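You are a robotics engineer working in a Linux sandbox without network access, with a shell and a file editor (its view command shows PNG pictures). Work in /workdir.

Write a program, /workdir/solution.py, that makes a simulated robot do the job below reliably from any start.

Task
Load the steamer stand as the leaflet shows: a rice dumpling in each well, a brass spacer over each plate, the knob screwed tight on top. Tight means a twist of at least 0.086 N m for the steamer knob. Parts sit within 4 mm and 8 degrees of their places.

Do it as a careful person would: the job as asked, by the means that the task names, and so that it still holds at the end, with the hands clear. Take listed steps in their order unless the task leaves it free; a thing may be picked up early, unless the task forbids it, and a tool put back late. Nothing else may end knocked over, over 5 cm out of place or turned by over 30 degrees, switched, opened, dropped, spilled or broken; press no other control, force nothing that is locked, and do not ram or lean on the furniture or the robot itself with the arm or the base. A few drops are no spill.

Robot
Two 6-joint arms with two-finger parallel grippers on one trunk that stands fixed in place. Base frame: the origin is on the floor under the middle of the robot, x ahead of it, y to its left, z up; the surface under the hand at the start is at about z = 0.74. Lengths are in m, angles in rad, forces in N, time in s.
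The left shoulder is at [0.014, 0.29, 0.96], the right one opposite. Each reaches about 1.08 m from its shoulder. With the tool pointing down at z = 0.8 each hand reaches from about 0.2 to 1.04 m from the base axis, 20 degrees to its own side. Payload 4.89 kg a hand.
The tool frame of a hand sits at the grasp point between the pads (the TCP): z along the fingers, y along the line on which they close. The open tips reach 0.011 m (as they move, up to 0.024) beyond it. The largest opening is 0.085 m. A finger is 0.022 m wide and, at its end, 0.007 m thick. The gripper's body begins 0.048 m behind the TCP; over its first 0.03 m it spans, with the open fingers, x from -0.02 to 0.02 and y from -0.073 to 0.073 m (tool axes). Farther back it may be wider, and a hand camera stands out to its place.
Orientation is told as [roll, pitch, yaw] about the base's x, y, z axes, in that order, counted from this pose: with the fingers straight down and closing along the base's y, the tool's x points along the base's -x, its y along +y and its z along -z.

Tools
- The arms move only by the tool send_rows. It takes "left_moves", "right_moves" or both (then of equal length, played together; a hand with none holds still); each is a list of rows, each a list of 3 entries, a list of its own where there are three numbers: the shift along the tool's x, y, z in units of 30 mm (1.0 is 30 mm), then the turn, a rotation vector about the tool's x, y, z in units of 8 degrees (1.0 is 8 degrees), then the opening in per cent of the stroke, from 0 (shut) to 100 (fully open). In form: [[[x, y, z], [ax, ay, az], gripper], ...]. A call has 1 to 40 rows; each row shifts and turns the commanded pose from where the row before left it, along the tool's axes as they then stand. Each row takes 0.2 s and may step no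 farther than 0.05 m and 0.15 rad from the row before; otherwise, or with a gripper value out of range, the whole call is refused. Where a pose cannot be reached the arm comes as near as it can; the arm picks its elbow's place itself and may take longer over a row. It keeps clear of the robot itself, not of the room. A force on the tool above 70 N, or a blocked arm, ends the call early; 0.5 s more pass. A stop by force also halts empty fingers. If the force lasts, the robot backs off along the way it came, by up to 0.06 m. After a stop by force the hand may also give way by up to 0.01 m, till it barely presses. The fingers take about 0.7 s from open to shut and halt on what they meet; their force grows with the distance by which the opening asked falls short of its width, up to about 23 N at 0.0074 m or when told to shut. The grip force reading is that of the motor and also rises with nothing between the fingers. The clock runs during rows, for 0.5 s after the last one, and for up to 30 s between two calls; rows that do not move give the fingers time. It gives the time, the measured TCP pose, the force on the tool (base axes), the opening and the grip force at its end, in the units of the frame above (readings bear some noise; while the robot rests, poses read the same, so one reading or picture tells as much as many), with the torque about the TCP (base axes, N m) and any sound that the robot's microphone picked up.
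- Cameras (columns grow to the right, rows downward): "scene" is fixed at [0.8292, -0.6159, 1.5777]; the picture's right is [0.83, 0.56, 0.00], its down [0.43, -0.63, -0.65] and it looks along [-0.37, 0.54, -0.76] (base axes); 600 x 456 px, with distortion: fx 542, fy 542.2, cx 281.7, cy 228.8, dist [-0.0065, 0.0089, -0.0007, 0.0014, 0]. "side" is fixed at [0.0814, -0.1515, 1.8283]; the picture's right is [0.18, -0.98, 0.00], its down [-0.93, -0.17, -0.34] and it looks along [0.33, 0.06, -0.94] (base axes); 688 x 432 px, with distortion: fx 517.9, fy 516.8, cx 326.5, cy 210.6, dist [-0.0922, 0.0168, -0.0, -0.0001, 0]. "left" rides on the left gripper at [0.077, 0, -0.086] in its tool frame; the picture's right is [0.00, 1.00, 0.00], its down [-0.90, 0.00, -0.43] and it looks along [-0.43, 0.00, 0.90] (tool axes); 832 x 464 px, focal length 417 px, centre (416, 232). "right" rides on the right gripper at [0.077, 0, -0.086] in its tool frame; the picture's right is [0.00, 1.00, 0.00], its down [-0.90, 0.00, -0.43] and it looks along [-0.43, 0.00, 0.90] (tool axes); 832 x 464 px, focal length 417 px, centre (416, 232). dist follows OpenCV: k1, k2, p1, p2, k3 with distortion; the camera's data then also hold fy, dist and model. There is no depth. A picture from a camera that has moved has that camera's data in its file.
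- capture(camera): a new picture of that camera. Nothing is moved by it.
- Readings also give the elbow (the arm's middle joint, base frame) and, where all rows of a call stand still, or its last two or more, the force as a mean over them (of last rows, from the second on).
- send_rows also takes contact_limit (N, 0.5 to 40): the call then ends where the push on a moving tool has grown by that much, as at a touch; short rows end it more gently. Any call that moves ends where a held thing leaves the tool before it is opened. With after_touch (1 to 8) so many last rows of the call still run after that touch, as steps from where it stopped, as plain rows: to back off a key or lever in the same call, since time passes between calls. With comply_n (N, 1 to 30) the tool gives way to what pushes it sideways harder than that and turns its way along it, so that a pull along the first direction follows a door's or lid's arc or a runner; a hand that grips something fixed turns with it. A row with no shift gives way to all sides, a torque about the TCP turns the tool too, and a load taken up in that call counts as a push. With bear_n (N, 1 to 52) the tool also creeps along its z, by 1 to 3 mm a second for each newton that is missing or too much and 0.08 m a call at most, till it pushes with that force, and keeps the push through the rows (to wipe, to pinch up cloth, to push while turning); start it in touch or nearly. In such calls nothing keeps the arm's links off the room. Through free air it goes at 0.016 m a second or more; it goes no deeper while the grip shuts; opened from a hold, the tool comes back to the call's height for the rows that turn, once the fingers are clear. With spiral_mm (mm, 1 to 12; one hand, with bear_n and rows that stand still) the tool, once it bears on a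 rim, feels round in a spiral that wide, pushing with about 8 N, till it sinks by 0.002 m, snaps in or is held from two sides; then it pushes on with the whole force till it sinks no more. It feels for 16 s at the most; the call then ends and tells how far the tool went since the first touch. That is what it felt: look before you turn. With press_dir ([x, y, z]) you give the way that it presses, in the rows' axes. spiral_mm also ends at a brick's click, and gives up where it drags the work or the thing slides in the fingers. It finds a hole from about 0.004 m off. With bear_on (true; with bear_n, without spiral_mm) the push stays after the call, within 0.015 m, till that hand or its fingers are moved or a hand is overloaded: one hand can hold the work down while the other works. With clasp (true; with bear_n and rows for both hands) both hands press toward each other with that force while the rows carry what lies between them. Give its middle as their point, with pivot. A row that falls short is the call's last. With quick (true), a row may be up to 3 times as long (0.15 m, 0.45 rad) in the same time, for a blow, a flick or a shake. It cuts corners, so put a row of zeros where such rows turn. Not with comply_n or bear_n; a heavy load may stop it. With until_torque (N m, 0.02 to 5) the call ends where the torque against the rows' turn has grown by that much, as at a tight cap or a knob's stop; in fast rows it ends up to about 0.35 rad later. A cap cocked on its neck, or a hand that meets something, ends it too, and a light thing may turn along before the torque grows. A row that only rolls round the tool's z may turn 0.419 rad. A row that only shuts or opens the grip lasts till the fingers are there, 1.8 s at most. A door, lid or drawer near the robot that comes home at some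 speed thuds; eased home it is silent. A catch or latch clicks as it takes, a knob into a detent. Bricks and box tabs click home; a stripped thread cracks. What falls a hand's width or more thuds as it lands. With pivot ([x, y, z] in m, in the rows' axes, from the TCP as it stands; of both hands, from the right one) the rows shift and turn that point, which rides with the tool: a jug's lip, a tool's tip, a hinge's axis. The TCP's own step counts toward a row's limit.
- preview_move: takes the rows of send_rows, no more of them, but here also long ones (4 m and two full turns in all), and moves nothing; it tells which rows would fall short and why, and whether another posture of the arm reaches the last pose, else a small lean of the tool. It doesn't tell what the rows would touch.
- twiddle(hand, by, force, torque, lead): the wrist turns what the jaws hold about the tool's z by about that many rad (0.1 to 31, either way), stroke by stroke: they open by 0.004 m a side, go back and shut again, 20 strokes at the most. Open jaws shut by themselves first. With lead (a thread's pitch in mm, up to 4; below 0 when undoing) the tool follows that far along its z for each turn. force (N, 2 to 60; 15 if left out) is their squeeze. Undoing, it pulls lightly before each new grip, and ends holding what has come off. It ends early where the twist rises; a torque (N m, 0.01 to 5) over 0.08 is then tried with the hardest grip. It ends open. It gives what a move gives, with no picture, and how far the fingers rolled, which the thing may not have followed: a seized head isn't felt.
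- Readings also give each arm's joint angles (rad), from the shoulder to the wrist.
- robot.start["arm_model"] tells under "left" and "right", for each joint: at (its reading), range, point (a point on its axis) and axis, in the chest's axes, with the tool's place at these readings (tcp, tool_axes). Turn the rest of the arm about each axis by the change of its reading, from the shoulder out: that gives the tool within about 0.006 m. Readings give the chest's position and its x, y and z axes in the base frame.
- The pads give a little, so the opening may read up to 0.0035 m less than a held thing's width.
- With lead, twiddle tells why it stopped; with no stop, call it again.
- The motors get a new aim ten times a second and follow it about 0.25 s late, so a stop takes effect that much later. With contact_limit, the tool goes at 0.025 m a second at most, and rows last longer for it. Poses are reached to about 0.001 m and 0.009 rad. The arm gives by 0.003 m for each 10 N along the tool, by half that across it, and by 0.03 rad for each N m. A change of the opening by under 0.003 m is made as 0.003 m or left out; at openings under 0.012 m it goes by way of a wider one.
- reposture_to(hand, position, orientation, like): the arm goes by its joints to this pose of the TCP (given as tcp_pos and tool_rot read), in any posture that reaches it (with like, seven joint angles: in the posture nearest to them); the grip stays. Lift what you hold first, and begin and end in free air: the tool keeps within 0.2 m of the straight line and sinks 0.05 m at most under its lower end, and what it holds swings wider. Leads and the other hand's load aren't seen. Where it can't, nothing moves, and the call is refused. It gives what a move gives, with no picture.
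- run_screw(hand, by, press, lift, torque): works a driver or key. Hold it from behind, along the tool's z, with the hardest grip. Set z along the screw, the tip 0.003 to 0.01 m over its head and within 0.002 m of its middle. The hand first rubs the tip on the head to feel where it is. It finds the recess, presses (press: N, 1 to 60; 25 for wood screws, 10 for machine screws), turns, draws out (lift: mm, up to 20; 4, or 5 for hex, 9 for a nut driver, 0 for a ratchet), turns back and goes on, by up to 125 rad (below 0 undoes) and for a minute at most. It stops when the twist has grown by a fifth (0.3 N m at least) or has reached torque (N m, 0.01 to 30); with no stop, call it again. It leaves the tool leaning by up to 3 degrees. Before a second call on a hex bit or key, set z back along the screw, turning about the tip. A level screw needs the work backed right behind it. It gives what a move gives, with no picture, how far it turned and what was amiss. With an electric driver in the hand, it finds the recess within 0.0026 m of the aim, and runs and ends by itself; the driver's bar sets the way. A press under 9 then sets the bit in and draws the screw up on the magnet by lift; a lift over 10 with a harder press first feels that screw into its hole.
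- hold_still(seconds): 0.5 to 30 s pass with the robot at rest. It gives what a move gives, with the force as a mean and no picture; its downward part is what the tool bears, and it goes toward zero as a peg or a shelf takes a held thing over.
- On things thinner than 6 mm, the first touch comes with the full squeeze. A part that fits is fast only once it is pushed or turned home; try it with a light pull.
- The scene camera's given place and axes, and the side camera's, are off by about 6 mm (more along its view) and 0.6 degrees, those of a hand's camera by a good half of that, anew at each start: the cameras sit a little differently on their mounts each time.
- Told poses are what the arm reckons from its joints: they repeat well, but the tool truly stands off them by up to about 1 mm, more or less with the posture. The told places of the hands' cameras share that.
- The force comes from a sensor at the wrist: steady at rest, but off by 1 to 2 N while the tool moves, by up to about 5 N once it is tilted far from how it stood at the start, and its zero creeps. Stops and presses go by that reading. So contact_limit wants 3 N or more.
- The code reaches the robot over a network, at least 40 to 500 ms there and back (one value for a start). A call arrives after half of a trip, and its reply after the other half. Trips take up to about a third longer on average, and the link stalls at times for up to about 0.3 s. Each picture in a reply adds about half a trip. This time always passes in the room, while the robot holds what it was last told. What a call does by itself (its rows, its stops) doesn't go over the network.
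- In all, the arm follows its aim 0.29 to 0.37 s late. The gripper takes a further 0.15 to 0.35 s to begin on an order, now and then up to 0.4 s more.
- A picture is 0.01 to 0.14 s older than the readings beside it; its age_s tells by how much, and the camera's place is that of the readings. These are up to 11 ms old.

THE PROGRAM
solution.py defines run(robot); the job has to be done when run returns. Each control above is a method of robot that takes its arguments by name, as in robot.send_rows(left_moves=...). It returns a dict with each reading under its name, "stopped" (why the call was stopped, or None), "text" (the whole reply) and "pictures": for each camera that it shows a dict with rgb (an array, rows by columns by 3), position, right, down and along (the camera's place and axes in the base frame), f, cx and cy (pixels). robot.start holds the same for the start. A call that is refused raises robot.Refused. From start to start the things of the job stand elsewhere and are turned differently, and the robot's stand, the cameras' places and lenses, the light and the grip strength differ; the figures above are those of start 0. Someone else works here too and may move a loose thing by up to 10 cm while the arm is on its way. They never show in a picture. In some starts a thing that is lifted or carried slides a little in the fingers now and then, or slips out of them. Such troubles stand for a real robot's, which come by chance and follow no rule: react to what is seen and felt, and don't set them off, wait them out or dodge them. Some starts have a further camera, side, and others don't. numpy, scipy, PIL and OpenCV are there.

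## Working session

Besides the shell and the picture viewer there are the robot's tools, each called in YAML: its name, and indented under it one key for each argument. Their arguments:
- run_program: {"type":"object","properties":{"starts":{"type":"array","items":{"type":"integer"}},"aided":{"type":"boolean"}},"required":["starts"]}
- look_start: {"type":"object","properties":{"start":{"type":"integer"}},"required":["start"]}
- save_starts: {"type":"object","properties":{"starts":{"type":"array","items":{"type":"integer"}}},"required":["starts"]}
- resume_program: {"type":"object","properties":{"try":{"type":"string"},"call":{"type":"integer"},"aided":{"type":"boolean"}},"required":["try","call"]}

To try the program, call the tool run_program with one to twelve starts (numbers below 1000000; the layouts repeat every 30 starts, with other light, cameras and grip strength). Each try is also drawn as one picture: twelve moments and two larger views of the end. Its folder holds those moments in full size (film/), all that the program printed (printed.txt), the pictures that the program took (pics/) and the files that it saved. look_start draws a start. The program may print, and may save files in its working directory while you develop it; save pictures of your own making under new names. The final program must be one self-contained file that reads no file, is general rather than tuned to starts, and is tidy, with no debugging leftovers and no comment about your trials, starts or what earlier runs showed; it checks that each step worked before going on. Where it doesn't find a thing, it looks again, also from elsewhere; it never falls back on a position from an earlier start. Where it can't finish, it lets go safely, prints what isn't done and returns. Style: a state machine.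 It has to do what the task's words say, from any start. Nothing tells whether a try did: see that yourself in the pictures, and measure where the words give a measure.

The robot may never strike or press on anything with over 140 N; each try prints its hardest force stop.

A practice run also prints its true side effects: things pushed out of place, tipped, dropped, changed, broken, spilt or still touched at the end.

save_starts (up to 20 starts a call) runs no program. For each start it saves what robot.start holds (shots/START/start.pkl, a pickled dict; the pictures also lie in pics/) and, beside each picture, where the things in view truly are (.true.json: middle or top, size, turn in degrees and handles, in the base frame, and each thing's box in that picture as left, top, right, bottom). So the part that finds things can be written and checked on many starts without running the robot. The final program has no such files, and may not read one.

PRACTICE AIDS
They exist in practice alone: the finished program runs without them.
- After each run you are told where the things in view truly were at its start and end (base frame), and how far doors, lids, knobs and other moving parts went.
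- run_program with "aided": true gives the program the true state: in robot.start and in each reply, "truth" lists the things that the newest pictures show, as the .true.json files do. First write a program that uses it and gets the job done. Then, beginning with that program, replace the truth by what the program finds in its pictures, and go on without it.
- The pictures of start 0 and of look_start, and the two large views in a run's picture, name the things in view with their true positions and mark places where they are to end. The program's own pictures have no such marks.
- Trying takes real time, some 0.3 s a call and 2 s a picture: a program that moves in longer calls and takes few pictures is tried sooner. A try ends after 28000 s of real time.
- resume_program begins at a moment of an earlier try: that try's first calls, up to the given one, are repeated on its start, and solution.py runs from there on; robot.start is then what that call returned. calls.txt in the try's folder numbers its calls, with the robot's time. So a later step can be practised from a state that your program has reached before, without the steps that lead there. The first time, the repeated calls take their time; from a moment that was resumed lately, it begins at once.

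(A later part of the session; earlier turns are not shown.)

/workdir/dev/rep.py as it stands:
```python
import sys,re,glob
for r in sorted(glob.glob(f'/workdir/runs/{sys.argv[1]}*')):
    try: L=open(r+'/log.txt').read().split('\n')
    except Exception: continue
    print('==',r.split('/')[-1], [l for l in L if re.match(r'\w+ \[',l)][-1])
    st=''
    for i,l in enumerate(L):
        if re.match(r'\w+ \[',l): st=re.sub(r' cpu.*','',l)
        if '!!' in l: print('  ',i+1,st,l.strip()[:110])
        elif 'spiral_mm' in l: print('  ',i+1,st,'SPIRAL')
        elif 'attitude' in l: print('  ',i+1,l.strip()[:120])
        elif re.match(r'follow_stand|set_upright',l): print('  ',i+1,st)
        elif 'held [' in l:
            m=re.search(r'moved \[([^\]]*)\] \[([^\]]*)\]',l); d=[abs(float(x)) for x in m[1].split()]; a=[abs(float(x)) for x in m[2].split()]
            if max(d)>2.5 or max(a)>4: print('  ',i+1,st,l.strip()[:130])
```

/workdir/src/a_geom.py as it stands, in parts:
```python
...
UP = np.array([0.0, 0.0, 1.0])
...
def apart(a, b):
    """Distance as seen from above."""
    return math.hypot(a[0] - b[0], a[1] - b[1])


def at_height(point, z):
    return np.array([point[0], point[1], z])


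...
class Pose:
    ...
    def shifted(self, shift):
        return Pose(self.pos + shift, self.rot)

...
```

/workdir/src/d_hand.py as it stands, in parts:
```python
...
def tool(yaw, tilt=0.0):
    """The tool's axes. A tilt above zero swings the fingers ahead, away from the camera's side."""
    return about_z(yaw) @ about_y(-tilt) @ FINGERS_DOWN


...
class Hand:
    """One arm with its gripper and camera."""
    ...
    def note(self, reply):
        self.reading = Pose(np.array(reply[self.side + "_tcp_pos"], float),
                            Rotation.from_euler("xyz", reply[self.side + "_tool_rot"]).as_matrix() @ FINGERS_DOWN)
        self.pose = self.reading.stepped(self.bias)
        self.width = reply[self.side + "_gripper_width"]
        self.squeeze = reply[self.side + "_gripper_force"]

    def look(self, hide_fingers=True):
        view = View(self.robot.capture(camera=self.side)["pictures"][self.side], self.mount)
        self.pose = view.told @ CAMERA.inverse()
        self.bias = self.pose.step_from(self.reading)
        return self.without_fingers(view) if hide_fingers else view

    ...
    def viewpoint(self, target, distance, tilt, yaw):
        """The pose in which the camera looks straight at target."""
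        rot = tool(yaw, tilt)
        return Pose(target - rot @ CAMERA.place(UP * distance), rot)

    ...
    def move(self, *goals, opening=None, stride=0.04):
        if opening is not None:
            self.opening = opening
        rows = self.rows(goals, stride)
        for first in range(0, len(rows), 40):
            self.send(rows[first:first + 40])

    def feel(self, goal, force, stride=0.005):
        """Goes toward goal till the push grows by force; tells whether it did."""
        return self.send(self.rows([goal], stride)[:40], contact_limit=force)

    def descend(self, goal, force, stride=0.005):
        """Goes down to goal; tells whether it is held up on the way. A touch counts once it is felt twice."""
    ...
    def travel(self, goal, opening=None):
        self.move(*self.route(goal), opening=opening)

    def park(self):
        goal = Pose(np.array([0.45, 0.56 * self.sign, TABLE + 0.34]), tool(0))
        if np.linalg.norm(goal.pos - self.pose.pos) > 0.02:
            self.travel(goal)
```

```bash
cd /workdir; ls runs/014_start23; cat runs/014_start23/printed.txt | head -40; python3 dev/rep.py 014; cat runs/011_start0/printed.txt runs/011_start23/printed.txt
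```

```text
calls.txt
film
film.png
fits.pkl
log.txt
pics
printed.txt
solution.py
plate of tier 1: done
dumpling of tier 1: the fingers do not hold the part
dumpling of tier 1: a fallen one is set upright
dumpling of tier 1: the fingers do not hold the part
dumpling of tier 1: done
spacer of tier 1: done
plate of tier 2: done
dumpling of tier 2: stopped in row 3 (right hand): the held thing left the tool; the commanded pose is now the measured one
dumpling of tier 2: done
spacer of tier 2: done
plate of tier 3: the stand is not where it was
plate of tier 3: done
dumpling of tier 3: the fingers do not hold the part
dumpling of tier 3: the part is not where it was
dumpling of tier 3: the part is not where it was
dumpling of tier 3: the part is not where it was
dumpling of tier 3: the part is not where it was
dumpling of tier 3: the part is not where it was
dumpling of tier 3: the part cannot be seen from the side
dumpling of tier 3: the part is not where it was
dumpling of tier 3: the part cannot be seen from the side
dumpling of tier 3: the part cannot be seen from the side
dumpling of tier 3: the part cannot be seen from the side
Stopped because too many tries. Not done: the dumplings of tier 3, the spacer of tier 3, the knob.
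== 014_start0 give_up [spacer of tier 3] t=1652.5 call=670 cpu=640
   265 thread [spacer of tier 1] t=241.9 call=154 SPIRAL
   291 carry [plate of tier 2] t=282.6 call=172 !! Trouble stopped in row 5 (left hand): the held thing left the tool; the commanded pose is now the measured 
   321 aim [plate of tier 2] t=314.2 call=189 held [21.6 -0.1 36.6] moved [-0.3 -0.  -3.3] [-0.9 -0.9 -1.5] err=[-0.2  0.   1.6] tilt=2 dyaw=-1.4
   355 attitude m=0.88 lean=2 az=158 at [ 487.9 -297.   758.8] err=[-1.2  0.1  2.3] tilt=0
   411 attitude m=0.88 lean=0 az=90 at [ 555.8 -320.   758.6] err=[-1.2  0.   2.1] tilt=0
   426 pick [dumpling of tier 2] t=432.7 call=249 !! Trouble the fingers do not hold the part
   451 attitude m=0.90 lean=2 az=-168 at [ 474.7 -134.1  758.7] err=[-1.4 -0.2  2.2] tilt=0
   507 attitude m=0.87 lean=2 az=-107 at [ 391.8 -126.1  758.5] err=[-1.3 -0.2  2. ] tilt=0
   564 attitude m=0.95 lean=1 az=76 at [ 317.7 -126.1  753.7] err=[-1.3 -0.1  0.7] tilt=0
   655 attitude m=0.89 lean=1 az=103 at [ 419.  -297.3  758.7] err=[-1.  -0.2  2.2] tilt=0
   711 attitude m=0.87 lean=1 az=-178 at [ 579.9 -257.1  758.5] err=[-1.3 -0.1  2. ] tilt=0
   769 attitude m=0.80 lean=1 az=125 at [ 556.5 -319.8  758.5] err=[-1.5 -0.8  2. ] tilt=0
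   830 inspect [spacer of tier 3] t=936.3 call=503 !! Trouble the right hand fell short of its pose
   852 inspect [spacer of tier 3] t=975.3 call=516 !! Trouble the right hand fell short of its pose
   874 inspect [spacer of tier 3] t=1013.2 call=529 !! Trouble the right hand fell short of its pose
   909 inspect [spacer of tier 3] t=1063.1 call=544 !! Trouble the part cannot be seen from the side
   956 find_part [spacer of tier 3] t=1082.3 call=558 !! Trouble the right hand fell short of its pose
   1003 find_part [spacer of tier 3] t=1173.7 call=574 !! Trouble the right hand fell short of its pose
   1050 find_part [spacer of tier 3] t=1257.2 call=590 !! Trouble the right hand fell short of its pose
   1097 find_part [spacer of tier 3] t=1339.5 call=606 !! Trouble the right hand fell short of its pose
   1131 inspect [spacer of tier 3] t=1460.6 call=630 !! Trouble the right hand fell short of its pose
   1178 find_part [spacer of tier 3] t=1484.6 call=639 !! Trouble the right hand fell short of its pose
   1225 find_part [spacer of tier 3] t=1569.1 call=655 !! Trouble the right hand fell short of its pose
== 014_start13 give_up [dumpling of tier 1] t=107.5 call=71 cpu=10
   83 find_part [dumpling of tier 1] t=76.7 call=49 !! Trouble the right hand fell short of its pose
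   88 find_part [dumpling of tier 1] t=87.5 call=52 !! Trouble the right hand fell short of its pose
   93 find_part [dumpling of tier 1] t=89.7 call=54 !! Trouble the right hand fell short of its pose
   98 find_part [dumpling of tier 1] t=91.8 call=56 !! Trouble the right hand fell short of its pose
   103 find_part [dumpling of tier 1] t=93.8 call=58 !! Trouble the right hand fell short of its pose
   108 find_part [dumpling of tier 1] t=95.9 call=60 !! Trouble the right hand fell short of its pose
   113 find_part [dumpling of tier 1] t=98.0 call=62 !! Trouble the right hand fell short of its pose
   118 find_part [dumpling of tier 1] t=100.1 call=64 !! Trouble the right hand fell short of its pose
   123 find_part [dumpling of tier 1] t=102.2 call=66 !! Trouble the right hand fell short of its pose
   128 find_part [dumpling of tier 1] t=104.3 call=68 !! Trouble the right hand fell short of its pose
   133 find_part [dumpling of tier 1] t=106.4 call=70 !! Trouble the right hand fell short of its pose
== 014_start23 give_up [dumpling of tier 3] t=1228.2 call=616 cpu=346
   49 aim [plate of tier 1] t=43.9 call=30 held [18.7 -0.  35. ] moved [-0.1 -0.  -0.8] [ 0.2 -0.1 -6. ] err=[ 1.1 -0.2 -0. ] tilt=0 dyaw=-0.2
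   163 aim [dumpling of tier 1] t=154.7 call=103 !! Trouble the fingers do not hold the part
   182 attitude m=0.72 lean=2 az=134 at [527.7 -31.9 769.9] err=[-1.4 -0.7  2.4] tilt=1
   183 set_upright [dumpling of tier 1] t=185.7 call=116
   274 pick [dumpling of tier 1] t=279.0 call=166 !! Trouble the fingers do not hold the part
   482 carry [dumpling of tier 2] t=486.8 call=291 !! Trouble stopped in row 3 (right hand): the held thing left the tool; the commanded pose is now the measured
   620 thread [spacer of tier 2] t=601.2 call=364 SPIRAL
   657 follow_stand [plate of tier 3] t=648.5 call=387
   710 attitude m=0.91 lean=4 az=-128 at [ 548.  -220.5  759.6] err=[-1.2 -0.7  3.1] tilt=0
   766 attitude m=0.72 lean=1 az=150 at [ 407.2 -172.1  759.2] err=[-1.8 -0.1  2.7] tilt=0
   822 attitude m=0.81 lean=2 az=-89 at [ 469.7 -133.7  759.4] err=[-2.3 -0.9  2.9] tilt=0
   840 aim [dumpling of tier 3] t=861.5 call=502 !! Trouble the fingers do not hold the part
   865 attitude m=0.22 lean=118 az=143 at [ 303.3 -120.   762.8] err=[-153.9 -102.6  -11.3] tilt=1
   866 inspect [dumpling of tier 3] t=876.8 call=508 !! Trouble the part is not where it was
   883 attitude m=0.21 lean=43 az=92 at [ 301.9 -119.2  762.6] err=[-152.2 -101.2   -6.1] tilt=1
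   884 inspect [dumpling of tier 3] t=910.7 call=520 !! Trouble the part is not where it was
   901 attitude m=0.27 lean=132 az=20 at [ 223.2 -173.5  757.3] err=[-227.6 -157.3  -17.7] tilt=1
   902 inspect [dumpling of tier 3] t=945.6 call=532 !! Trouble the part is not where it was
   919 attitude m=0.24 lean=47 az=123 at [ 303.2 -120.7  762.4] err=[-152.5 -103.    -6.5] tilt=1
   920 inspect [dumpling of tier 3] t=981.2 call=544 !! Trouble the part is not where it was
   937 attitude m=0.20 lean=152 az=-51 at [220.3 -58.6 761. ] err=[-232.4  -45.2  -15. ] tilt=1
   938 inspect [dumpling of tier 3] t=1015.0 call=556 !! Trouble the part is not where it was
   965 inspect [dumpling of tier 3] t=1075.5 call=572 !! Trouble the part cannot be seen from the side
   982 attitude m=0.30 lean=145 az=0 at [ 221.9 -170.6  759.4] err=[-229.5 -155.6  -16.3] tilt=1
   983 inspect [dumpling of tier 3] t=1089.7 call=579 !! Trouble the part is not where it was
   1008 inspect [dumpling of tier 3] t=1150.2 call=595 !! Trouble the part cannot be seen from the side
   1034 inspect [dumpling of tier 3] t=1187.5 call=604 !! Trouble the part cannot be seen from the side
   1058 inspect [dumpling of tier 3] t=1228.2 call=615 !! Trouble the part cannot be seen from the side
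== 014_start5 give_up [dumpling of tier 3] t=795.2 call=481 cpu=132
   640 plan [dumpling of tier 3] t=574.7 call=367 !! Trouble no grasp is within reach
   650 plan [dumpling of tier 3] t=579.1 call=370 !! Trouble no grasp is within reach
   660 plan [dumpling of tier 3] t=583.6 call=373 !! Trouble no grasp is within reach
   690 pick [dumpling of tier 3] t=602.0 call=384 !! Trouble the part is not where it was
   720 pick [dumpling of tier 3] t=627.8 call=397 !! Trouble the part is not where it was
   750 pick [dumpling of tier 3] t=653.5 call=410 !! Trouble the part is not where it was
   780 pick [dumpling of tier 3] t=677.2 call=423 !! Trouble the part is not where it was
   805 pick [dumpling of tier 3] t=697.9 call=434 !! Trouble the part is not where it was
   835 pick [dumpling of tier 3] t=721.2 call=447 !! Trouble the part is not where it was
   875 pick [dumpling of tier 3] t=758.5 call=464 !! Trouble the part is not where it was
   910 pick [dumpling of tier 3] t=788.5 call=479 !! Trouble the part is not where it was
rise=0.025 tilt=0 ask=0.032 z=0.7719: w=34.5 g=6.2 | w=34.5 g=5.6 lift w=33.3 g=3.0 d=[-1. -3.  8.] tilt=1 after d=[ 0. -1.  0.] tilt=0
rise=0.027 tilt=0 ask=0.032 z=0.7701: w=32.7 g=2.2 | w=32.7 g=1.8 lift w=32.7 g=1.9 d=[ 0.  1. 17.] tilt=3 after d=[0. 0. 0.] tilt=0
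rise=0.029 tilt=0 ask=0.032 z=0.7732: w=32.7 g=2.5 | w=32.4 g=2.1 lift w=32.4 g=2.3 d=[-1.  1. 20.] tilt=1 after d=[-1.  1.  0.] tilt=0
rise=0.031 tilt=0 ask=0.032 z=0.7744: w=33.3 g=2.4 | w=33.3 g=2.1 lift w=33.3 g=2.0 d=[ 1. -1. 21.] tilt=1 after d=[ 1. -3.  0.] tilt=0
rise=0.033 tilt=0 ask=0.032 z=0.7766: w=32.7 g=2.3 | w=32.7 g=1.5 lift w=32.7 g=1.9 d=[ 1.  0. 20.] tilt=0 after d=[1. 0. 0.] tilt=0
rise=0.027 tilt=0 ask=0.03 z=0.7706: w=32.1 g=3.5 | w=32.1 g=3.4 lift w=32.1 g=3.1 d=[ 2.  0. 20.] tilt=1 after d=[1. 1. 0.] tilt=0
rise=0.028 tilt=13 ask=0.031 z=0.7738: w=32.1 g=6.7 | w=33.9 g=0.1 STOP lift w=33.6 g=1.9 STOP d=[0. 0. 0.] tilt=0 after d=[1. 0. 0.] tilt=0
rise=0.03 tilt=13 ask=0.031 z=0.7738: w=34.8 g=5.4 STOP | w=32.4 g=2.3 lift w=32.4 g=2.2 d=[ 1.  0. 20.] tilt=1 after d=[1. 1. 0.] tilt=0
rise=0.027 tilt=0 ask=0.034 z=0.7704: w=36.9 g=1.0 STOP | w=34.5 g=0.9 lift w=34.5 g=1.1 d=[ 1. -1. 20.] tilt=0 after d=[1. 0. 0.] tilt=0
rise=0.025 tilt=0 ask=0.032 z=0.7683: w=33.1 g=2.3 STOP | w=32.4 g=1.7 lift w=32.4 g=1.2 d=[-1.  0. 20.] tilt=0 after d=[-2.  1.  0.] tilt=0
rise=0.027 tilt=0 ask=0.032 z=0.7704: w=34.0 g=3.9 STOP | w=31.9 g=2.6 lift w=31.9 g=2.5 d=[-1.  1. 20.] tilt=0 after d=[0. 1. 0.] tilt=0
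rise=0.029 tilt=0 ask=0.032 z=0.7724: w=32.4 g=2.0 | w=32.4 g=2.4 lift w=32.4 g=2.1 d=[ 0.  0. 21.] tilt=1 after d=[-1.  1.  0.] tilt=0
rise=0.031 tilt=0 ask=0.032 z=0.7749: w=33.1 g=2.3 | w=33.1 g=2.4 lift w=33.1 g=2.4 d=[-1.  0. 20.] tilt=1 after d=[0. 0. 0.] tilt=0
rise=0.033 tilt=0 ask=0.032 z=0.7759: w=32.4 g=3.4 | w=32.4 g=3.2 lift w=32.4 g=3.2 d=[-1.  0. 20.] tilt=2 after d=[0. 1. 0.] tilt=0
rise=0.027 tilt=0 ask=0.03 z=0.7705: w=31.6 g=2.9 | w=31.6 g=3.3 lift w=31.6 g=3.1 d=[-1.  0. 20.] tilt=1 after d=[0. 1. 0.] tilt=0
rise=0.028 tilt=13 ask=0.031 z=0.7711: w=32.9 g=3.1 | w=32.9 g=2.8 lift w=32.9 g=2.6 d=[ 0.  1. 20.] tilt=1 after d=[-1.  1.  0.] tilt=0
rise=0.03 tilt=13 ask=0.031 z=0.7736: w=31.9 g=3.1 | w=31.9 g=2.4 lift w=31.9 g=2.6 d=[ 1.  1. 21.] tilt=0 after d=[1. 1. 0.] tilt=0
rise=0.027 tilt=0 ask=0.034 z=0.7729: w=35.2 g=4.5 | w=35.2 g=4.5 lift w=34.3 g=1.6 d=[-1.  2. 13.] tilt=1 after d=[-1.  1.  0.] tilt=0
```

```bash
cd /workdir; for r in 014_start23 014_start5; do echo == $r; awk '/^pick \[dumpling/{p=1;print;next} /^[a-z_]+ \[/{ if(p&&$1=="carry"){q=3}; p=0} p&&/#/&&!/look/{print substr($0,1,150)} q>0&&/#/{print substr($0,1,150);q--}' runs/$r/log.txt | awk '{ $2=""; print}' | sed 's/contact_limit/cl/' | grep -v "w=4[5-9]" | head -110; done
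```

```text
== 014_start23
pick  of tier 1] t=89.1 call=64 cpu=10
#69  r [ 408. -222.3 774.5] w=43.9 g=0.0 Fz=1.0
#70  r [ 408. -222.3 774.4] w=41.3 g=0.0 Fz=0.7
#71  r [ 408. -222.3 774.4] w=38.4 g=0.0 Fz=0.7
#72  r [ 408. -222.3 774.6] w=34.3 g=2.2 Fz=1.6
#73  r [ 408. -222.3 774.7] w=32.9 g=3.2 Fz=3.9
#74  r [ 408.5 -222. 821.3] w=32.9 g=3.3 Fz=0.2
#75  r [457. -14.8 954.2] w=32.9 g=3.7 Fz=0.6
#76  right yaw=26
pick  of tier 1] t=128.9 call=91 cpu=14
#96  r [ 512. -286.4 773.7] w=44.9 g=0.0 Fz=0.9
#97  r [ 512. -286.4 773.7] w=41.5 g=0.0 Fz=0.8
#98  r [ 512. -286.4 773.7] w=37.6 g=0.0 Fz=1.0
#99  r [ 512. -286.4 773.7] w=35.2 g=0.6 Fz=1.2
#100  r [ 511.7 -286.4 774.1] w=31.9 g=0.0 Fz=0.8 {'stopped': 'stopped in row 1 (right hand): the held thing left the tool', 'stopped in r
#101  r [ 511.7 -286.4 774. ] w=32.4 g=0.9 Fz=1.0
#102  r [ 511.6 -286.4 820.5] w=32.4 g=0.7 Fz=0.3
#103  r [530. -34.8 955.1] w=32.4 g=0.4 Fz=0.2
pick  of tier 1] t=234.4 call=138 cpu=40
#143  r [ 477.3 -221.6 774. ] w=44.9 g=0.0 Fz=1.4
#144  r [ 477.3 -221.6 774. ] w=41.5 g=0.0 Fz=1.3
#145  r [ 477.3 -221.6 774. ] w=37.6 g=0.0 Fz=1.4
#146  r [ 477.3 -221.6 774.1] w=35.2 g=1.5 Fz=1.4
#147  r [ 477.2 -221.6 773.6] w=32.4 g=1.0 Fz=1.2 {'stopped': 'stopped in row 1 (right hand): the held thing left the tool', 'stopped in r
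#148  r [ 477.2 -221.6 773.6] w=32.4 g=1.4 Fz=1.0
#149  r [ 476.9 -221.9 820.9] w=32.4 g=1.2 Fz=0.0
#150  r [529.1 -33.9 954. ] w=32.4 g=1.3 Fz=0.5
#151  right yaw=-245
pick  of tier 1] t=279.0 call=166 cpu=44
#171  r [ 545.9 -220.9 773.8] w=44.4 g=0.1 Fz=1.6
#172  r [ 545.9 -220.9 773.7] w=41.3 g=0.0 Fz=1.6
#173  r [ 545.9 -220.9 773.8] w=38.4 g=0.0 Fz=1.5
#174  r [ 545.9 -220.9 773.9] w=34.8 g=0.9 Fz=2.0
#175  r [ 545.7 -220.8 773.2] w=34.0 g=0.1 Fz=1.7 {'stopped': 'stopped in row 1 (right hand): the held thing left the tool', 'stopped in r
#176  r [ 545.7 -220.8 773.5] w=41.5 g=0.0 Fz=1.6
pick  of tier 1] t=315.6 call=184 cpu=56
#189  r [ 569.9 -151.4 773.8] w=44.4 g=0.1 Fz=1.6
#190  r [ 569.9 -151.4 773.8] w=41.3 g=0.1 Fz=1.0
#191  r [ 569.9 -151.4 773.8] w=38.4 g=0.0 Fz=1.5
#192  r [ 569.9 -151.4 773.9] w=34.8 g=1.0 Fz=1.6
#193  r [ 569.9 -151.4 774. ] w=31.9 g=2.4 Fz=1.7
#194  r [ 535.4 -152.4 820.7] w=31.9 g=2.5 Fz=0.5
#195  r [507.9 46.1 954.4] w=31.9 g=3.0 Fz=-0.2
#196  right yaw=-85
pick  of tier 2] t=431.9 call=255 cpu=65
#260  r [ 412.4 -293.3 773.2] w=44.4 g=0.0 Fz=0.9
#261  r [ 412.3 -293.3 773.1] w=41.3 g=0.1 Fz=0.9
#262  r [ 412.3 -293.3 773.1] w=38.4 g=0.1 Fz=1.1
#263  r [ 412.3 -293.3 773.2] w=34.8 g=0.9 Fz=1.1
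#264  r [ 412.3 -293.3 773.4] w=31.9 g=3.3 Fz=1.6
#265  r [ 412.5 -291.3 820.4] w=31.9 g=2.3 Fz=-0.2
#266  r [538.2 9.6 954. ] w=31.9 g=3.0 Fz=0.4
#267  right yaw=26
pick  of tier 2] t=469.9 call=282 cpu=69
#287  r [ 471.6 -132.6 773.4] w=43.9 g=0.0 Fz=0.8
#288  r [ 471.6 -132.6 773.4] w=41.3 g=0.0 Fz=0.9
#289  r [ 471.6 -132.6 773.4] w=37.9 g=0.1 Fz=0.9
#290  r [ 471.6 -132.6 773.1] w=37.6 g=0.1 Fz=1.1
#291  r [ 471.7 -132.6 773.3] w=29.5 g=20.6 Fz=2.0
#292  r [ 471.4 -136.8 792.7] w=31.6 g=0.1 Fz=0.0 {'stopped': 'stopped in row 3 (right hand): the held thing left the tool', 'stopped in r
pick  of tier 2] t=505.4 call=300 cpu=80
#305  r [ 309. -136.9 777. ] w=44.4 g=0.1 Fz=0.7
#306  r [ 309.1 -136.9 777.1] w=41.3 g=0.0 Fz=0.9
#307  r [ 309.1 -136.9 777.1] w=38.4 g=0.1 Fz=1.0
#308  r [ 309.1 -136.9 777.1] w=34.8 g=1.1 Fz=1.0
#309  r [ 309. -136.9 777.3] w=31.9 g=2.7 Fz=1.3
#310  r [ 341.8 -153.8 823.8] w=31.9 g=3.0 Fz=0.0
#311  r [486.1 -44.5 957.8] w=31.9 g=2.3 Fz=0.8
#312  right yaw=57
pick  of tier 2] t=543.6 call=327 cpu=83
#332  r [ 575.9 -319.4 776.4] w=44.4 g=0.2 Fz=1.3
#333  r [ 575.9 -319.4 776.4] w=41.3 g=0.1 Fz=1.3
#334  r [ 575.9 -319.4 776.4] w=38.4 g=0.0 Fz=1.2
#335  r [ 575.9 -319.4 776.5] w=34.8 g=1.2 Fz=1.5
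#336  r [ 575.9 -319.4 776.7] w=32.4 g=3.4 Fz=2.0
#337  r [ 541.5 -289. 823.5] w=32.4 g=3.4 Fz=0.9
#338  r [465.4 26.4 957.1] w=32.4 g=3.6 Fz=1.0
#339  right yaw=-23
pick  of tier 3] t=710.6 call=419 cpu=104
#424  r [ 549.4 -219.6 772.8] w=44.4 g=0.1 Fz=1.6
#425  r [ 549.4 -219.6 772.8] w=41.3 g=0.0 Fz=1.7
#426  r [ 549.4 -219.6 772.8] w=38.4 g=0.0 Fz=1.8
#427  r [ 549.4 -219.5 772.9] w=34.8 g=0.8 Fz=1.8
#428  r [ 549.4 -219.5 773.2] w=31.9 g=2.9 Fz=2.6
#429  r [ 540.5 -220.3 820. ] w=31.9 g=2.3 Fz=0.1
#430  r [455.7 -14. 954.2] w=31.9 g=3.6 Fz=0.8
#431  right yaw=37
pick  of tier 3] t=774.2 call=455 cpu=118
#460  r [ 409.1 -171.1 773.1] w=44.4 g=0.0 Fz=2.0
#461  r [ 409.1 -171.1 773.2] w=41.3 g=0.0 Fz=1.8
#462  r [ 409. -171.1 773.2] w=38.4 g=0.1 Fz=1.5
#463  r [ 409. -171.1 773.3] w=34.8 g=1.2 Fz=1.9
#464  r [ 409. -171.1 773.6] w=32.4 g=3.6 Fz=2.5
#465  r [ 409.3 -169.9 819.7] w=32.4 g=3.3 Fz=0.1
#466  r [503.9 36.9 954.7] w=32.4 g=3.1 Fz=0.7
#467  right yaw=57
pick  of tier 3] t=837.4 call=491 cpu=132
#496  r [ 470.5 -132.6 773.7] w=44.4 g=0.0 Fz=1.3
#497  r [ 470.5 -132.6 773.7] w=41.3 g=0.0 Fz=1.4
#498  r [ 470.5 -132.6 773.7] w=38.4 g=0.0 Fz=1.1
#499  r [ 470.6 -132.6 773.7] w=34.3 g=0.0 Fz=1.3
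#500  r [ 470.5 -132.6 773.7] w=31.9 g=0.6 Fz=1.8
#501  r [ 470.3 -148.3 820.9] w=31.9 g=1.8 Fz=0.1
#502  r [525.6 -32. 954.6] w=31.9 g=0.5 Fz=0.9
== 014_start5
pick  of tier 1] t=88.6 call=64 cpu=10
#69  r [ 366.5 -176.6 773.8] w=44.5 g=0.0 Fz=1.4
#70  r [ 366.5 -176.6 773.8] w=41.3 g=0.1 Fz=1.9
#71  r [ 366.5 -176.6 773.8] w=38.2 g=0.1 Fz=1.4
#72  r [ 366.5 -176.5 773.8] w=35.5 g=0.9 Fz=1.6
#73  r [ 366.4 -176.6 774.1] w=32.8 g=2.3 Fz=2.1
#74  r [ 366.8 -176.4 820.8] w=32.8 g=2.6 Fz=-0.4
#75  r [434.5 27.6 954.2] w=32.8 g=2.5 Fz=-0.5
#76  right yaw=24
pick  of tier 1] t=129.8 call=91 cpu=14
#96  r [ 435.4 -104.2 774.3] w=44.1 g=0.1 Fz=0.4
#97  r [ 435.4 -104.2 774.3] w=41.3 g=0.1 Fz=0.7
#98  r [ 435.4 -104.2 774.3] w=37.8 g=0.0 Fz=0.4
#99  r [ 435.6 -104.2 773.8] w=34.7 g=0.9 Fz=0.3 {'stopped': 'stopped in row 1 (right hand): the held thing left the tool', 'stopped in ro
#100  r [ 435.6 -104.2 773.8] w=34.7 g=0.5 Fz=0.3
#101  r [ 435.6 -104.3 773.9] w=33.1 g=3.3 Fz=0.8
#102  r [ 435.7 -106.3 820.7] w=32.8 g=2.9 Fz=0.0
#103  r [511. 5.6 954.3] w=32.8 g=3.2 Fz=-1.2
#104  right yaw=-246
pick  of tier 1] t=175.8 call=119 cpu=18
#124  r [ 434.7 -247.8 773.6] w=44.9 g=0.2 Fz=0.7
#125  r [ 434.7 -247.8 773.6] w=41.7 g=0.1 Fz=1.0
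#126  r [ 434.7 -247.8 773.6] w=37.4 g=0.0 Fz=1.0
#127  r [ 434.7 -247.8 773.7] w=35.1 g=1.5 Fz=1.4
#128  r [ 434.6 -247.9 773.9] w=32.8 g=4.2 Fz=1.5
#129  r [ 434.6 -246.1 820.3] w=33.1 g=3.8 Fz=0.2
#130  r [490.9 87.3 955. ] w=33.1 g=3.7 Fz=-0.6
#131  right yaw=-96
pick  of tier 2] t=299.8 call=190 cpu=27
#195  r [ 439.6 -175. 773.4] w=44.5 g=0.0 Fz=0.6
#196  r [ 439.6 -175. 773.4] w=41.3 g=0.2 Fz=0.8
#197  r [ 439.6 -175. 773.4] w=38.2 g=0.0 Fz=0.9
#198  r [ 439.6 -175. 773.5] w=34.7 g=0.7 Fz=1.0
#199  r [ 439.6 -175. 773.6] w=32.8 g=3.0 Fz=0.8
#200  r [ 439.1 -175.4 820.7] w=32.8 g=2.8 Fz=-1.0
#201  r [522.3 51.5 955. ] w=32.8 g=2.7 Fz=-0.5
#202  right yaw=33
pick  of tier 2] t=339.5 call=217 cpu=30
#222  r [ 501.5 -163.3 774.6] w=44.5 g=0.1 Fz=-0.3
#223  r [ 501.5 -163.3 774.6] w=41.3 g=0.1 Fz=0.2
#224  r [ 501.5 -163.3 774.6] w=38.2 g=0.1 Fz=0.1
#225  r [ 501.5 -163.3 774.7] w=34.7 g=1.4 Fz=0.3
#226  r [ 501.5 -163.3 774.8] w=33.1 g=2.8 Fz=0.8
#227  r [ 499.7 -163.3 821.9] w=33.1 g=2.9 Fz=-1.1
#228  r [466.6 -0. 955.8] w=33.1 g=2.8 Fz=-0.4
#229  right yaw=53
pick  of tier 2] t=378.4 call=244 cpu=33
#249  r [ 360.4 -109.3 773. ] w=44.5 g=0.1 Fz=-0.2
#250  r [ 360.4 -109.3 773. ] w=41.3 g=0.1 Fz=0.1
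#251  r [ 360.4 -109.3 773. ] w=38.2 g=0.1 Fz=0.0
#252  r [ 360.4 -109.3 773.1] w=34.7 g=1.2 Fz=0.3
#253  r [ 360.4 -109.3 773.2] w=33.1 g=2.8 Fz=-0.1
#254  r [ 360.5 -109.7 819.8] w=33.1 g=3.0 Fz=-1.2
#255  r [450.4 73.6 953.4] w=33.1 g=3.3 Fz=-0.5
#256  right yaw=-27
pick  of tier 3] t=494.5 call=315 cpu=42
#320  r [ 508.5 -264. 773.3] w=44.5 g=0.0 Fz=-0.1
#321  r [ 508.5 -264. 773.3] w=41.3 g=0.0 Fz=0.5
#322  r [ 508.5 -264. 773.3] w=38.2 g=0.1 Fz=0.1
#323  r [ 508.5 -264. 773.3] w=35.5 g=0.8 Fz=0.1
#324  r [ 508.5 -264. 773.6] w=32.8 g=3.1 Fz=0.7
#325  r [ 500. -243.2 820.8] w=32.8 g=2.8 Fz=-0.7
#326  r [439.8 33. 954.7] w=32.8 g=2.7 Fz=-1.0
#327  right yaw=34
pick  of tier 3] t=534.6 call=342 cpu=44
#347  r [514.4 -73. 777.2] w=44.9 g=0.1 Fz=0.2
#348  r [514.4 -73. 777.2] w=41.7 g=0.0 Fz=-0.1
#349  r [514.4 -73. 777.2] w=37.4 g=0.1 Fz=0.0
#350  r [514.4 -73. 777.3] w=35.1 g=1.0 Fz=0.8
#351  r [514.4 -73. 777.6] w=32.8 g=3.7 Fz=0.6
#352  r [ 499.2 -103.9 823.8] w=32.8 g=3.5 Fz=-0.3
#353  r [492.6 82.1 959.2] w=32.8 g=3.5 Fz=-0.1
#354  right yaw=54
pick  of tier 3] t=602.0 call=384 cpu=62
pick  of tier 3] t=627.8 call=397 cpu=72
pick  of tier 3] t=653.5 call=410 cpu=80
pick  of tier 3] t=677.2 call=423 cpu=90
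pick  of tier 3] t=697.9 call=434 cpu=96
pick  of tier 3] t=721.2 call=447 cpu=106
pick  of tier 3] t=758.5 call=464 cpu=120
pick  of tier 3] t=788.5 call=479 cpu=132
```

```bash
cd /workdir; sed -n '168,180p;286,296p' runs/014_start23/calls.txt | cut -c1-260; sed -n '270,295p' runs/014_start23/log.txt | cut -c1-330; sed -n '466,486p' runs/014_start23/log.txt | cut -c1-250
```

```text
168 284.6 s capture
169 285.6 s send_rows
170 287.6 s send_rows
171 289.1 s send_rows
172 290.7 s send_rows
173 292.3 s send_rows
174 293.9 s send_rows
175 296.2 s send_rows
176 297.8 s send_rows
177 299.1 s send_rows
178 301.8 s send_rows
179 303.9 s send_rows
180 304.0 s capture
286 479.6 s send_rows
287 481.1 s send_rows
288 482.7 s send_rows
289 484.3 s send_rows
290 485.9 s send_rows
291 486.8 s send_rows
292 487.9 s send_rows
293 489.2 s send_rows
294 491.7 s send_rows
295 493.2 s send_rows
296 493.3 s capture
    #173 t=292.3 r [ 545.9 -220.9  773.8] w=38.4 g=0.0 Fz=1.5 
    #174 t=293.9 r [ 545.9 -220.9  773.9] w=34.8 g=0.9 Fz=2.0 
    #175 t=296.2 r [ 545.7 -220.8  773.2] w=34.0 g=0.1 Fz=1.7 {'stopped': 'stopped in row 1 (right hand): the held thing left the tool', 'stopped in row 1 (right hand)': 'the held thing left the tool'}
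    #176 t=297.8 r [ 545.7 -220.8  773.5] w=41.5 g=0.0 Fz=1.6 
  !! Trouble the fingers do not hold the part
recover [dumpling of tier 1] t=297.8 call=176 cpu=44
    #177 t=299.1 r [ 545.7 -220.8  773.5] w=47.5 g=0.1 Fz=1.7 
    #178 t=301.8 r [ 546.1 -220.7  960.8] w=47.5 g=0.1 Fz=0.4 
find_part [dumpling of tier 1] t=301.8 call=178 cpu=44
strays [dumpling of tier 1] t=301.8 call=178 cpu=44
    #179 t=303.9 r [500.9   0.1 971.1] w=85.2 g=0.0 Fz=0.2 
    #180 look right yaw=10
      fit plate m=0.85 sh=1.00 sp=18 p=[496.9  -0.9 752.7] lean=0.3 err=[-1.  -1.   0.7] tilt=0 dyaw=0.0 OK
      top [497.   -0.9 752.4] yaw=75.0 err=[-0.9 -1.   0.4] tilt=0 dyaw=0.0
      detect dumpling 1.00@0.456,-0.013 1.00@0.549,-0.223 0.88@0.470,-0.134 0.86@0.572,-0.152 0.81@0.529,-0.034 0.81@0.411,-0.294 0.53@0.497,0.294
      fallen dumpling 0.81@0.522,-0.033 0.80@0.546,-0.215 0.78@0.457,-0.013 0.76@0.566,-0.143 0.73@0.469,-0.128
    #181 t=315.6 r [ 433.6 -222.2 1050.6] w=85.2 g=0.2 Fz=0.1 
    #182 look right yaw=0
      detect dumpling 1.00@0.551,-0.221 1.00@0.572,-0.152 1.00@0.411,-0.296 0.97@0.471,-0.134 0.95@0.307,-0.137 0.91@0.407,-0.172 0.88@0.576,-0.323
      detect spacer 0.97@0.355,-0.207 0.95@0.357,-0.137 0.87@0.314,-0.214
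      detect knob 0.84@0.337,-0.330 0.52@0.359,-0.140
plan [dumpling of tier 1] t=315.6 call=182 cpu=56
      grasp p=[ 568.3 -152.   773.7] yaw=0 twist=-16 well=0 seat_yaw=-85 gap=5.7
pick [dumpling of tier 1] t=315.6 call=184 cpu=56
    #185 t=321.1 r [ 569.1 -151.2  818. ] w=47.3 g=0.1 Fz=1.4 
    #186 look right yaw=-0
      detect knob 0.86@0.337,-0.330 0.57@0.359,-0.140
plan [dumpling of tier 2] t=469.9 call=280 cpu=68
      grasp p=[ 470.5 -133.8  773.5] yaw=70 twist=51 well=1 seat_yaw=57 gap=8.7
pick [dumpling of tier 2] t=469.9 call=282 cpu=69
    #283 t=476.5 r [ 471.  -134.6  817.7] w=47.3 g=0.0 Fz=0.9 
    #284 look right yaw=70
      fit dumpling m=0.92 sh=1.00 sp=0 p=[ 470.6 -132.6  744.3] lean=0.0 err=[-1.4  0.4  0.8] tilt=0 OK
    #285 t=477.6 r [ 471.1 -132.6  802.2] w=47.3 g=0.0 Fz=0.9 
    #286 t=479.6 r [ 471.6 -132.6  773.4] w=47.3 g=0.0 Fz=1.0 contact_limit=3.5 
    #287 t=481.1 r [ 471.6 -132.6  773.4] w=43.9 g=0.0 Fz=0.8 
    #288 t=482.7 r [ 471.6 -132.6  773.4] w=41.3 g=0.0 Fz=0.9 
    #289 t=484.3 r [ 471.6 -132.6  773.4] w=37.9 g=0.1 Fz=0.9 
    #290 t=485.9 r [ 471.6 -132.6  773.1] w=37.6 g=0.1 Fz=1.1 
    #291 t=486.8 r [ 471.7 -132.6  773.3] w=29.5 g=20.6 Fz=2.0 
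carry [dumpling of tier 2] t=486.8 call=291 cpu=69
    #292 t=487.9 r [ 471.4 -136.8  792.7] w=31.6 g=0.1 Fz=0.0 {'stopped': 'stopped in row 3 (right hand): the held thing left the tool', 'stopped in row 3 (right hand)': 'the held thing left the tool'}
  !! Trouble stopped in row 3 (right hand): the held thing left the tool; the commanded pose is now the measured one
recover [dumpling of tier 2] t=487.9 call=292 cpu=69
    #293 t=489.2 r [ 471.3 -137.   793. ] w=47.5 g=0.2 Fz=0.2 
    #294 t=491.7 r [ 470.6 -136.8  961.6] w=47.5 g=0.1 Fz=0.3 
find_part [dumpling of tier 2] t=491.7 call=294 cpu=69
```

```bash
cd /workdir; cat > dev/p15.py <<'EOF'
def run(robot):
    H = Hand(robot, 'right'); L = Hand(robot, 'left'); L.park()
    T0 = [t for t in robot.start['truth'] if 'dumpling' in t['name']]
    clock = [0]
    def raw(rows, **o):
        r = robot.send_rows(right_moves=rows, **o); H.note(r); r['dt'] = r['time_s'] - clock[0]; clock[0] = r['time_s']; return r
    def grip(w):
        H.opening = w; return raw([[[0,0,0],[0,0,0],H.percent]])
    def st(r): return f"{H.width*1000:.1f}/{H.squeeze}/{r['dt']:.1f}" + ('S' if r['stopped'] else '')
    H.travel(H.viewpoint(np.array([0.48,-0.22,0.74]),0.42,-20,0), 0.085); H.look()
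    T = sorted([t for t in robot.capture(camera='right')['truth'] if 'dumpling' in t['name']], key=lambda t: t['centre'][0])
    f = open('log.txt', 'w')
    for k, t in enumerate(T):
        c = np.array(t['centre']); mode = 'ACD'[k % 3]
        for rep in range(3):
            g = Pose(at_height(c, 0.773), tool(0))
            H.move(g.shifted(UP*0.06), opening=0.0475)
            tt = [t for t in robot.capture(camera='right')['truth'] if 'dumpling' in t['name']]
            t = min(tt, key=lambda t: np.linalg.norm(np.array(t['centre'])-c))
            if apart(t['centre'], c) < 0.002: break
            c = np.array(t['centre'])
        H.look()
        if H.descend(g, 3.5): print(k, 'blocked', file=f); H.move(g.shifted(UP*0.06)); continue
        out = f'{k} {mode} {c[0]:.3f},{c[1]:.3f}:'
        for rep in range(10):
            if mode == 'A':
                r = grip(0.031)
            elif mode == 'C':
                grip(0.041); r = grip(0.031)
            else:
                rows = [[[0, 0, 0.001 * (-1) ** i], [0, 0, 0], 100 * w / 0.085] for i, w in enumerate([0.044, 0.041, 0.0378, 0.0345, 0.031, 0.031, 0.031, 0.031])]
                H.opening = 0.031; r = raw(rows)
            out += ' ' + st(r)
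            if r['stopped'] or not 1.8 < H.squeeze < 4.8:
                for _ in range(2):
                    r = robot.hold_still(seconds=0.5); H.note(r); r['dt'] = 0; clock[0] = r['time_s']; out += f'>{H.width*1000:.1f}/{H.squeeze}'
            grip(0.0475)
        print(out, file=f, flush=True)
        H.move(g.shifted(UP*0.06))
EOF
cat src/a_geom.py src/b_shapes.py src/c_vision.py src/d_hand.py dev/p15.py > solution.py
```

```text
(no output)
```

run_program:
  starts: [23,0]
  aided: true

```text
start 23: the program ran to its end; ended at 468 s after 335 calls; force stops 0; side effects: dumpling broken; dumpling broken; dumpling broken; dumpling broken; dumpling broken; picture: runs/015_start23/film.png
truly, at the start (base frame, m): steamer stand middle [0.498, 0.0, 0.819], turned -92.0 degrees; steamer plate middle [0.37, 0.376, 0.762], turned -90.0 degrees; rice dumpling middle [0.309, -0.137, 0.761], turned -106.0 degrees; rice dumpling middle [0.412, -0.222, 0.761], turned 128.0 degrees; rice dumpling middle [0.412, -0.294, 0.761], turned 165.0 degrees; brass spacer middle [0.359, -0.136, 0.753], turned 36.0 degrees; steamer plate middle [0.37, 0.206, 0.762], turned -70.0 degrees; rice dumpling middle [0.472, -0.133, 0.761], turned -30.0 degrees; rice dumpling middle [0.481, -0.221, 0.761], turned 128.0 degrees; rice dumpling middle [0.515, -0.286, 0.761], turned 105.0 degrees; brass spacer middle [0.357, -0.206, 0.753], turned -177.0 degrees; steamer plate middle [0.532, 0.291, 0.762], turned -50.0 degrees; rice dumpling middle [0.574, -0.151, 0.761], turned -135.0 degrees; rice dumpling middle [0.55, -0.22, 0.761], turned 128.0 degrees; rice dumpling middle [0.576, -0.32, 0.761], turned -32.0 degrees; brass spacer middle [0.317, -0.213, 0.753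], turned -38.0 degrees
truly, at the end (base frame, m): steamer stand middle [0.498, 0.0, 0.819], turned -92.0 degrees; steamer plate middle [0.37, 0.376, 0.762], turned -90.0 degrees; rice dumpling middle [0.308, -0.136, 0.761], turned -105.0 degrees; rice dumpling middle [0.411, -0.22, 0.761], turned 131.0 degrees; rice dumpling middle [0.412, -0.294, 0.761], turned 165.0 degrees; brass spacer middle [0.359, -0.136, 0.753], turned 36.0 degrees; steamer plate middle [0.37, 0.206, 0.762], turned -70.0 degrees; rice dumpling middle [0.472, -0.133, 0.761], turned -30.0 degrees; rice dumpling middle [0.48, -0.22, 0.761], turned 129.0 degrees; rice dumpling middle [0.515, -0.286, 0.761], turned 105.0 degrees; brass spacer middle [0.358, -0.206, 0.753], turned -177.0 degrees; steamer plate middle [0.532, 0.291, 0.762], turned -50.0 degrees; rice dumpling middle [0.574, -0.149, 0.761], turned -135.0 degrees; rice dumpling middle [0.549, -0.219, 0.761], turned 129.0 degrees; rice dumpling middle [0.575, -0.32, 0.761], turned -34.0 degrees; brass spacer middle [0.318, -0.213, 0.753], turned -38.0 degrees

start 0: the program ran to its end; ended at 455 s after 295 calls; force stops 0; side effects: none; picture: runs/015_start0/film.png
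truly, at the start (base frame, m): steamer stand middle [0.45, 0.025, 0.819], turned -78.0 degrees; steamer plate middle [0.38, 0.379, 0.762], turned -93.0 degrees; rice dumpling middle [0.393, -0.126, 0.761], turned -34.0 degrees; rice dumpling middle [0.423, -0.21, 0.761], turned 42.0 degrees; rice dumpling middle [0.42, -0.297, 0.761], turned 164.0 degrees; brass spacer middle [0.319, -0.126, 0.753], turned 49.0 degrees; steamer plate middle [0.372, 0.209, 0.762], turned -73.0 degrees; rice dumpling middle [0.476, -0.134, 0.761], turned 70.0 degrees; rice dumpling middle [0.513, -0.228, 0.761], turned -139.0 degrees; rice dumpling middle [0.489, -0.297, 0.761], turned 164.0 degrees; brass spacer middle [0.336, -0.209, 0.753], turned -153.0 degrees; steamer plate middle [0.538, 0.287, 0.762], turned -53.0 degrees; rice dumpling middle [0.558, -0.153, 0.761], turned 90.0 degrees; rice dumpling middle [0.581, -0.257, 0.761], turned -99.0 degrees; rice dumpling middle [0.557, -0.32, 0.761], turned 120.0 degrees; brass spacer middle [0.342, -0.249, 0.753], turned 90.0 degrees
truly, at the end (base frame, m): steamer stand middle [0.45, 0.025, 0.819], turned -78.0 degrees; steamer plate middle [0.38, 0.379, 0.762], turned -93.0 degrees; rice dumpling middle [0.393, -0.127, 0.761], turned -35.0 degrees; rice dumpling middle [0.423, -0.21, 0.761], turned 45.0 degrees; rice dumpling middle [0.42, -0.297, 0.761], turned 164.0 degrees; brass spacer middle [0.32, -0.126, 0.753], turned 49.0 degrees; steamer plate middle [0.372, 0.209, 0.762], turned -73.0 degrees; rice dumpling middle [0.454, -0.178, 0.761], turned 73.0 degrees; rice dumpling middle [0.513, -0.228, 0.761], turned -140.0 degrees; rice dumpling middle [0.489, -0.297, 0.761], turned 164.0 degrees; brass spacer middle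 [0.337, -0.209, 0.753], turned -154.0 degrees; steamer plate middle [0.538, 0.287, 0.762], turned -53.0 degrees; rice dumpling middle [0.558, -0.153, 0.761], turned 90.0 degrees; rice dumpling middle [0.582, -0.257, 0.761], turned -102.0 degrees; rice dumpling middle [0.557, -0.32, 0.761], turned 119.0 degrees; brass spacer middle [0.342, -0.249, 0.753], turned 90.0 degrees
```

```bash
cd /workdir; cat runs/015_start23/log.txt; echo; cat runs/015_start0/log.txt
```

```text
0 A 0.309,-0.137: 32.4/2.3/13.5 31.9/3.2/1.3 31.9/2.8/1.4 31.9/2.9/1.5 31.6/3.4/1.5 31.9/2.3/1.3 31.9/2.8/1.3 31.9/2.1/1.5 31.6/3.2/1.5 32.4/3.0/1.5
1 C 0.412,-0.222: 31.9/4.7/2.2 31.9/5.1/1.3>31.9/4.3>31.9/4.9 31.6/4.8/1.2>34.0/1.9>31.9/1.7 31.6/1.8/1.4>31.6/2.3>31.6/2.1 33.1/3.5/2.0S>31.6/2.1>31.6/1.9 30.7/2.5/1.5 31.6/1.0/1.3>31.6/3.0>31.6/1.8 40.4/1.1/1.9S>31.6/2.1>31.6/2.6 31.2/2.8/1.3 31.6/2.1/1.3
2 D 0.412,-0.294: 32.4/1.5/8.5S>31.9/1.4>31.9/0.4 31.6/1.5/2.5>31.6/1.9>31.6/1.7 31.2/2.5/2.5 31.6/2.2/2.5 31.2/1.9/2.5 31.6/1.2/2.5>31.6/2.0>31.6/1.2 31.2/2.1/2.6 31.6/1.5/2.4>31.6/2.0>31.6/1.8 31.2/2.5/2.6 31.6/2.0/2.5
3 A 0.472,-0.133: 32.4/4.6/8.4 31.9/5.0/1.4>31.9/4.4>31.9/4.4 32.9/3.3/1.3 32.9/3.5/1.5 39.1/0.0/2.0>32.4/3.7>32.4/3.9 32.9/3.6/1.3 32.9/3.6/1.3 37.9/0.8/2.3S>31.9/4.8>41.3/0.0 31.9/1.2/1.3>31.9/1.3>31.9/1.3 31.6/2.2/1.7
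4 C 0.481,-0.221: 32.9/3.4/1.3 31.9/5.1/1.4>40.4/0.0>31.2/2.3 31.9/1.7/1.4>31.9/1.8>31.9/1.2 31.6/2.3/1.4 31.9/2.5/1.4 31.6/2.6/1.3 31.2/2.8/1.3 31.9/1.0/1.3>31.9/1.5>31.9/1.3 31.6/2.2/1.3 31.9/1.3/2.1S>31.9/0.9>31.9/1.3
5 D 0.515,-0.286: 31.6/1.0/8.3S>31.2/0.5>31.2/1.2 31.2/0.7/2.5>31.2/1.0>31.2/1.2 31.6/0.9/2.5>31.6/1.4>31.6/0.9 31.6/0.9/2.4>31.6/0.8>31.6/0.5 31.6/0.8/2.6>31.6/0.7>31.6/0.7 31.6/0.9/2.3>31.6/0.2>31.6/1.1 31.6/0.8/2.3>31.6/0.8>31.6/0.2 31.2/0.1/2.4S>31.2/0.6>31.2/1.0 31.2/0.9/2.6>31.2/0.1>31.2/0.6 31.2/0.2/2.3>31.2/0.4>31.2/0.8
6 A 0.550,-0.220: 32.9/2.8/8.9 32.9/3.1/1.5 32.9/2.9/1.3 32.9/3.2/1.4 32.9/2.6/1.5 32.9/3.0/1.3 32.9/2.9/1.3 32.9/2.8/1.6 32.9/3.0/1.3 32.9/3.1/1.3
7 C 0.574,-0.151: 31.9/2.4/1.3 31.9/3.0/1.3 31.9/2.5/1.4 31.9/3.2/1.1 31.6/1.2/2.2S>31.6/0.9>31.6/1.0 30.7/2.1/1.5 40.4/0.0/2.1S>31.6/0.8>31.6/0.6 31.9/0.6/1.9S>31.6/0.7>31.6/0.9 31.2/1.2/1.3>31.2/0.8>31.2/1.1 31.6/1.5/1.3>31.6/1.0>31.6/0.9
8 D 0.576,-0.320: 26.8/15.1/9.9S>31.9/1.2>31.9/1.3 31.6/2.1/2.5 31.6/2.4/2.7 31.9/2.0/2.3 31.6/1.6/2.6>31.6/1.7>31.6/1.7 31.2/1.8/2.7>31.2/1.8>31.2/2.5 31.6/1.3/2.8>31.6/1.8>31.6/2.0 40.4/0.7/2.4S>31.6/1.4>31.6/2.1 31.2/2.6/2.6 31.6/2.4/2.3

0 A 0.393,-0.126: 32.4/4.1/14.2 32.7/3.1/1.3 32.4/3.2/2.0 32.7/2.9/1.6 32.4/3.5/2.3 32.4/4.0/1.4 32.7/3.8/1.4 32.4/3.5/2.6 32.7/3.4/1.5 32.4/3.2/1.6
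1 C 0.420,-0.297: 32.4/2.7/1.4 32.4/3.0/1.4 32.4/2.3/1.4 32.4/2.1/1.4 32.4/2.4/1.5 32.4/3.1/1.4 32.4/1.9/1.4 32.4/2.8/1.4 32.4/2.3/1.4 32.4/1.9/1.4
2 D 0.423,-0.210: 33.3/4.7/9.6S>32.1/2.6>32.1/2.4 35.7/2.0/2.9S>32.1/2.2>32.1/1.8 31.5/2.6/2.6 31.5/2.8/2.6 32.1/2.2/2.6 41.1/0.1/3.1S>32.4/1.9>40.8/0.9 32.1/1.9/2.5 31.5/2.0/2.6 31.5/1.8/2.4>31.5/1.8>31.5/2.0 31.5/1.6/2.6>31.5/2.2>31.5/1.5
3 A 0.454,-0.178: 32.4/3.3/10.0 32.7/2.2/1.6 32.7/3.2/1.4 32.1/4.4/1.5 32.7/3.5/1.6 32.1/7.1/1.4>33.9/10.4>32.4/2.9 32.4/2.8/1.4 32.4/2.6/1.4 32.4/1.9/1.5 32.4/1.9/1.5
4 C 0.489,-0.297: 32.4/2.1/1.3 32.4/1.8/1.4>32.4/2.6>32.4/2.1 32.4/2.9/1.4 32.4/2.4/1.4 32.4/2.2/1.4 32.4/2.2/1.4 32.1/2.7/1.3 32.4/1.9/1.6 32.4/2.4/1.4 32.4/2.4/1.4
5 D 0.513,-0.228: 32.7/3.8/9.8S>32.4/2.9>32.4/3.0 32.4/3.7/3.7 36.9/1.4/3.6S>32.4/2.1>32.4/1.3 34.5/5.2/2.9S>32.1/3.0>32.1/2.2 32.1/2.7/2.8 32.1/2.6/2.6 37.2/1.6/2.9S>32.4/2.3>32.4/2.1 32.1/2.9/2.8 32.1/2.5/2.7 32.1/2.2/2.5
6 A 0.557,-0.320: 32.4/4.2/8.5 32.4/3.0/2.1 32.7/3.2/2.1 32.4/3.6/1.3 32.4/3.3/2.2 32.4/3.9/2.3 32.4/3.4/1.6 32.4/4.2/1.4 32.4/3.2/2.1 32.4/3.3/2.1
7 C 0.558,-0.153: 32.7/2.6/1.4 32.7/2.0/1.4 32.4/3.8/2.1 32.7/3.3/1.4 32.7/3.1/1.5 31.2/5.7/2.1>32.7/3.6>32.7/2.2 32.7/2.4/1.4 32.1/13.3/2.1>32.7/2.9>32.7/2.8 32.4/0.0/2.1>32.7/2.2>32.7/2.5 32.7/3.0/1.6
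8 D 0.581,-0.257: 33.6/4.6/9.6S>32.1/1.9>32.1/1.6 31.5/2.8/2.4 31.5/2.5/2.4 32.1/2.0/2.4 32.1/1.6/2.6>32.1/2.6>31.5/1.9 32.1/2.3/2.6 31.5/2.7/2.6 32.1/1.9/2.6 32.1/1.6/2.4>32.1/1.9>32.1/2.3 32.1/2.1/2.8
```

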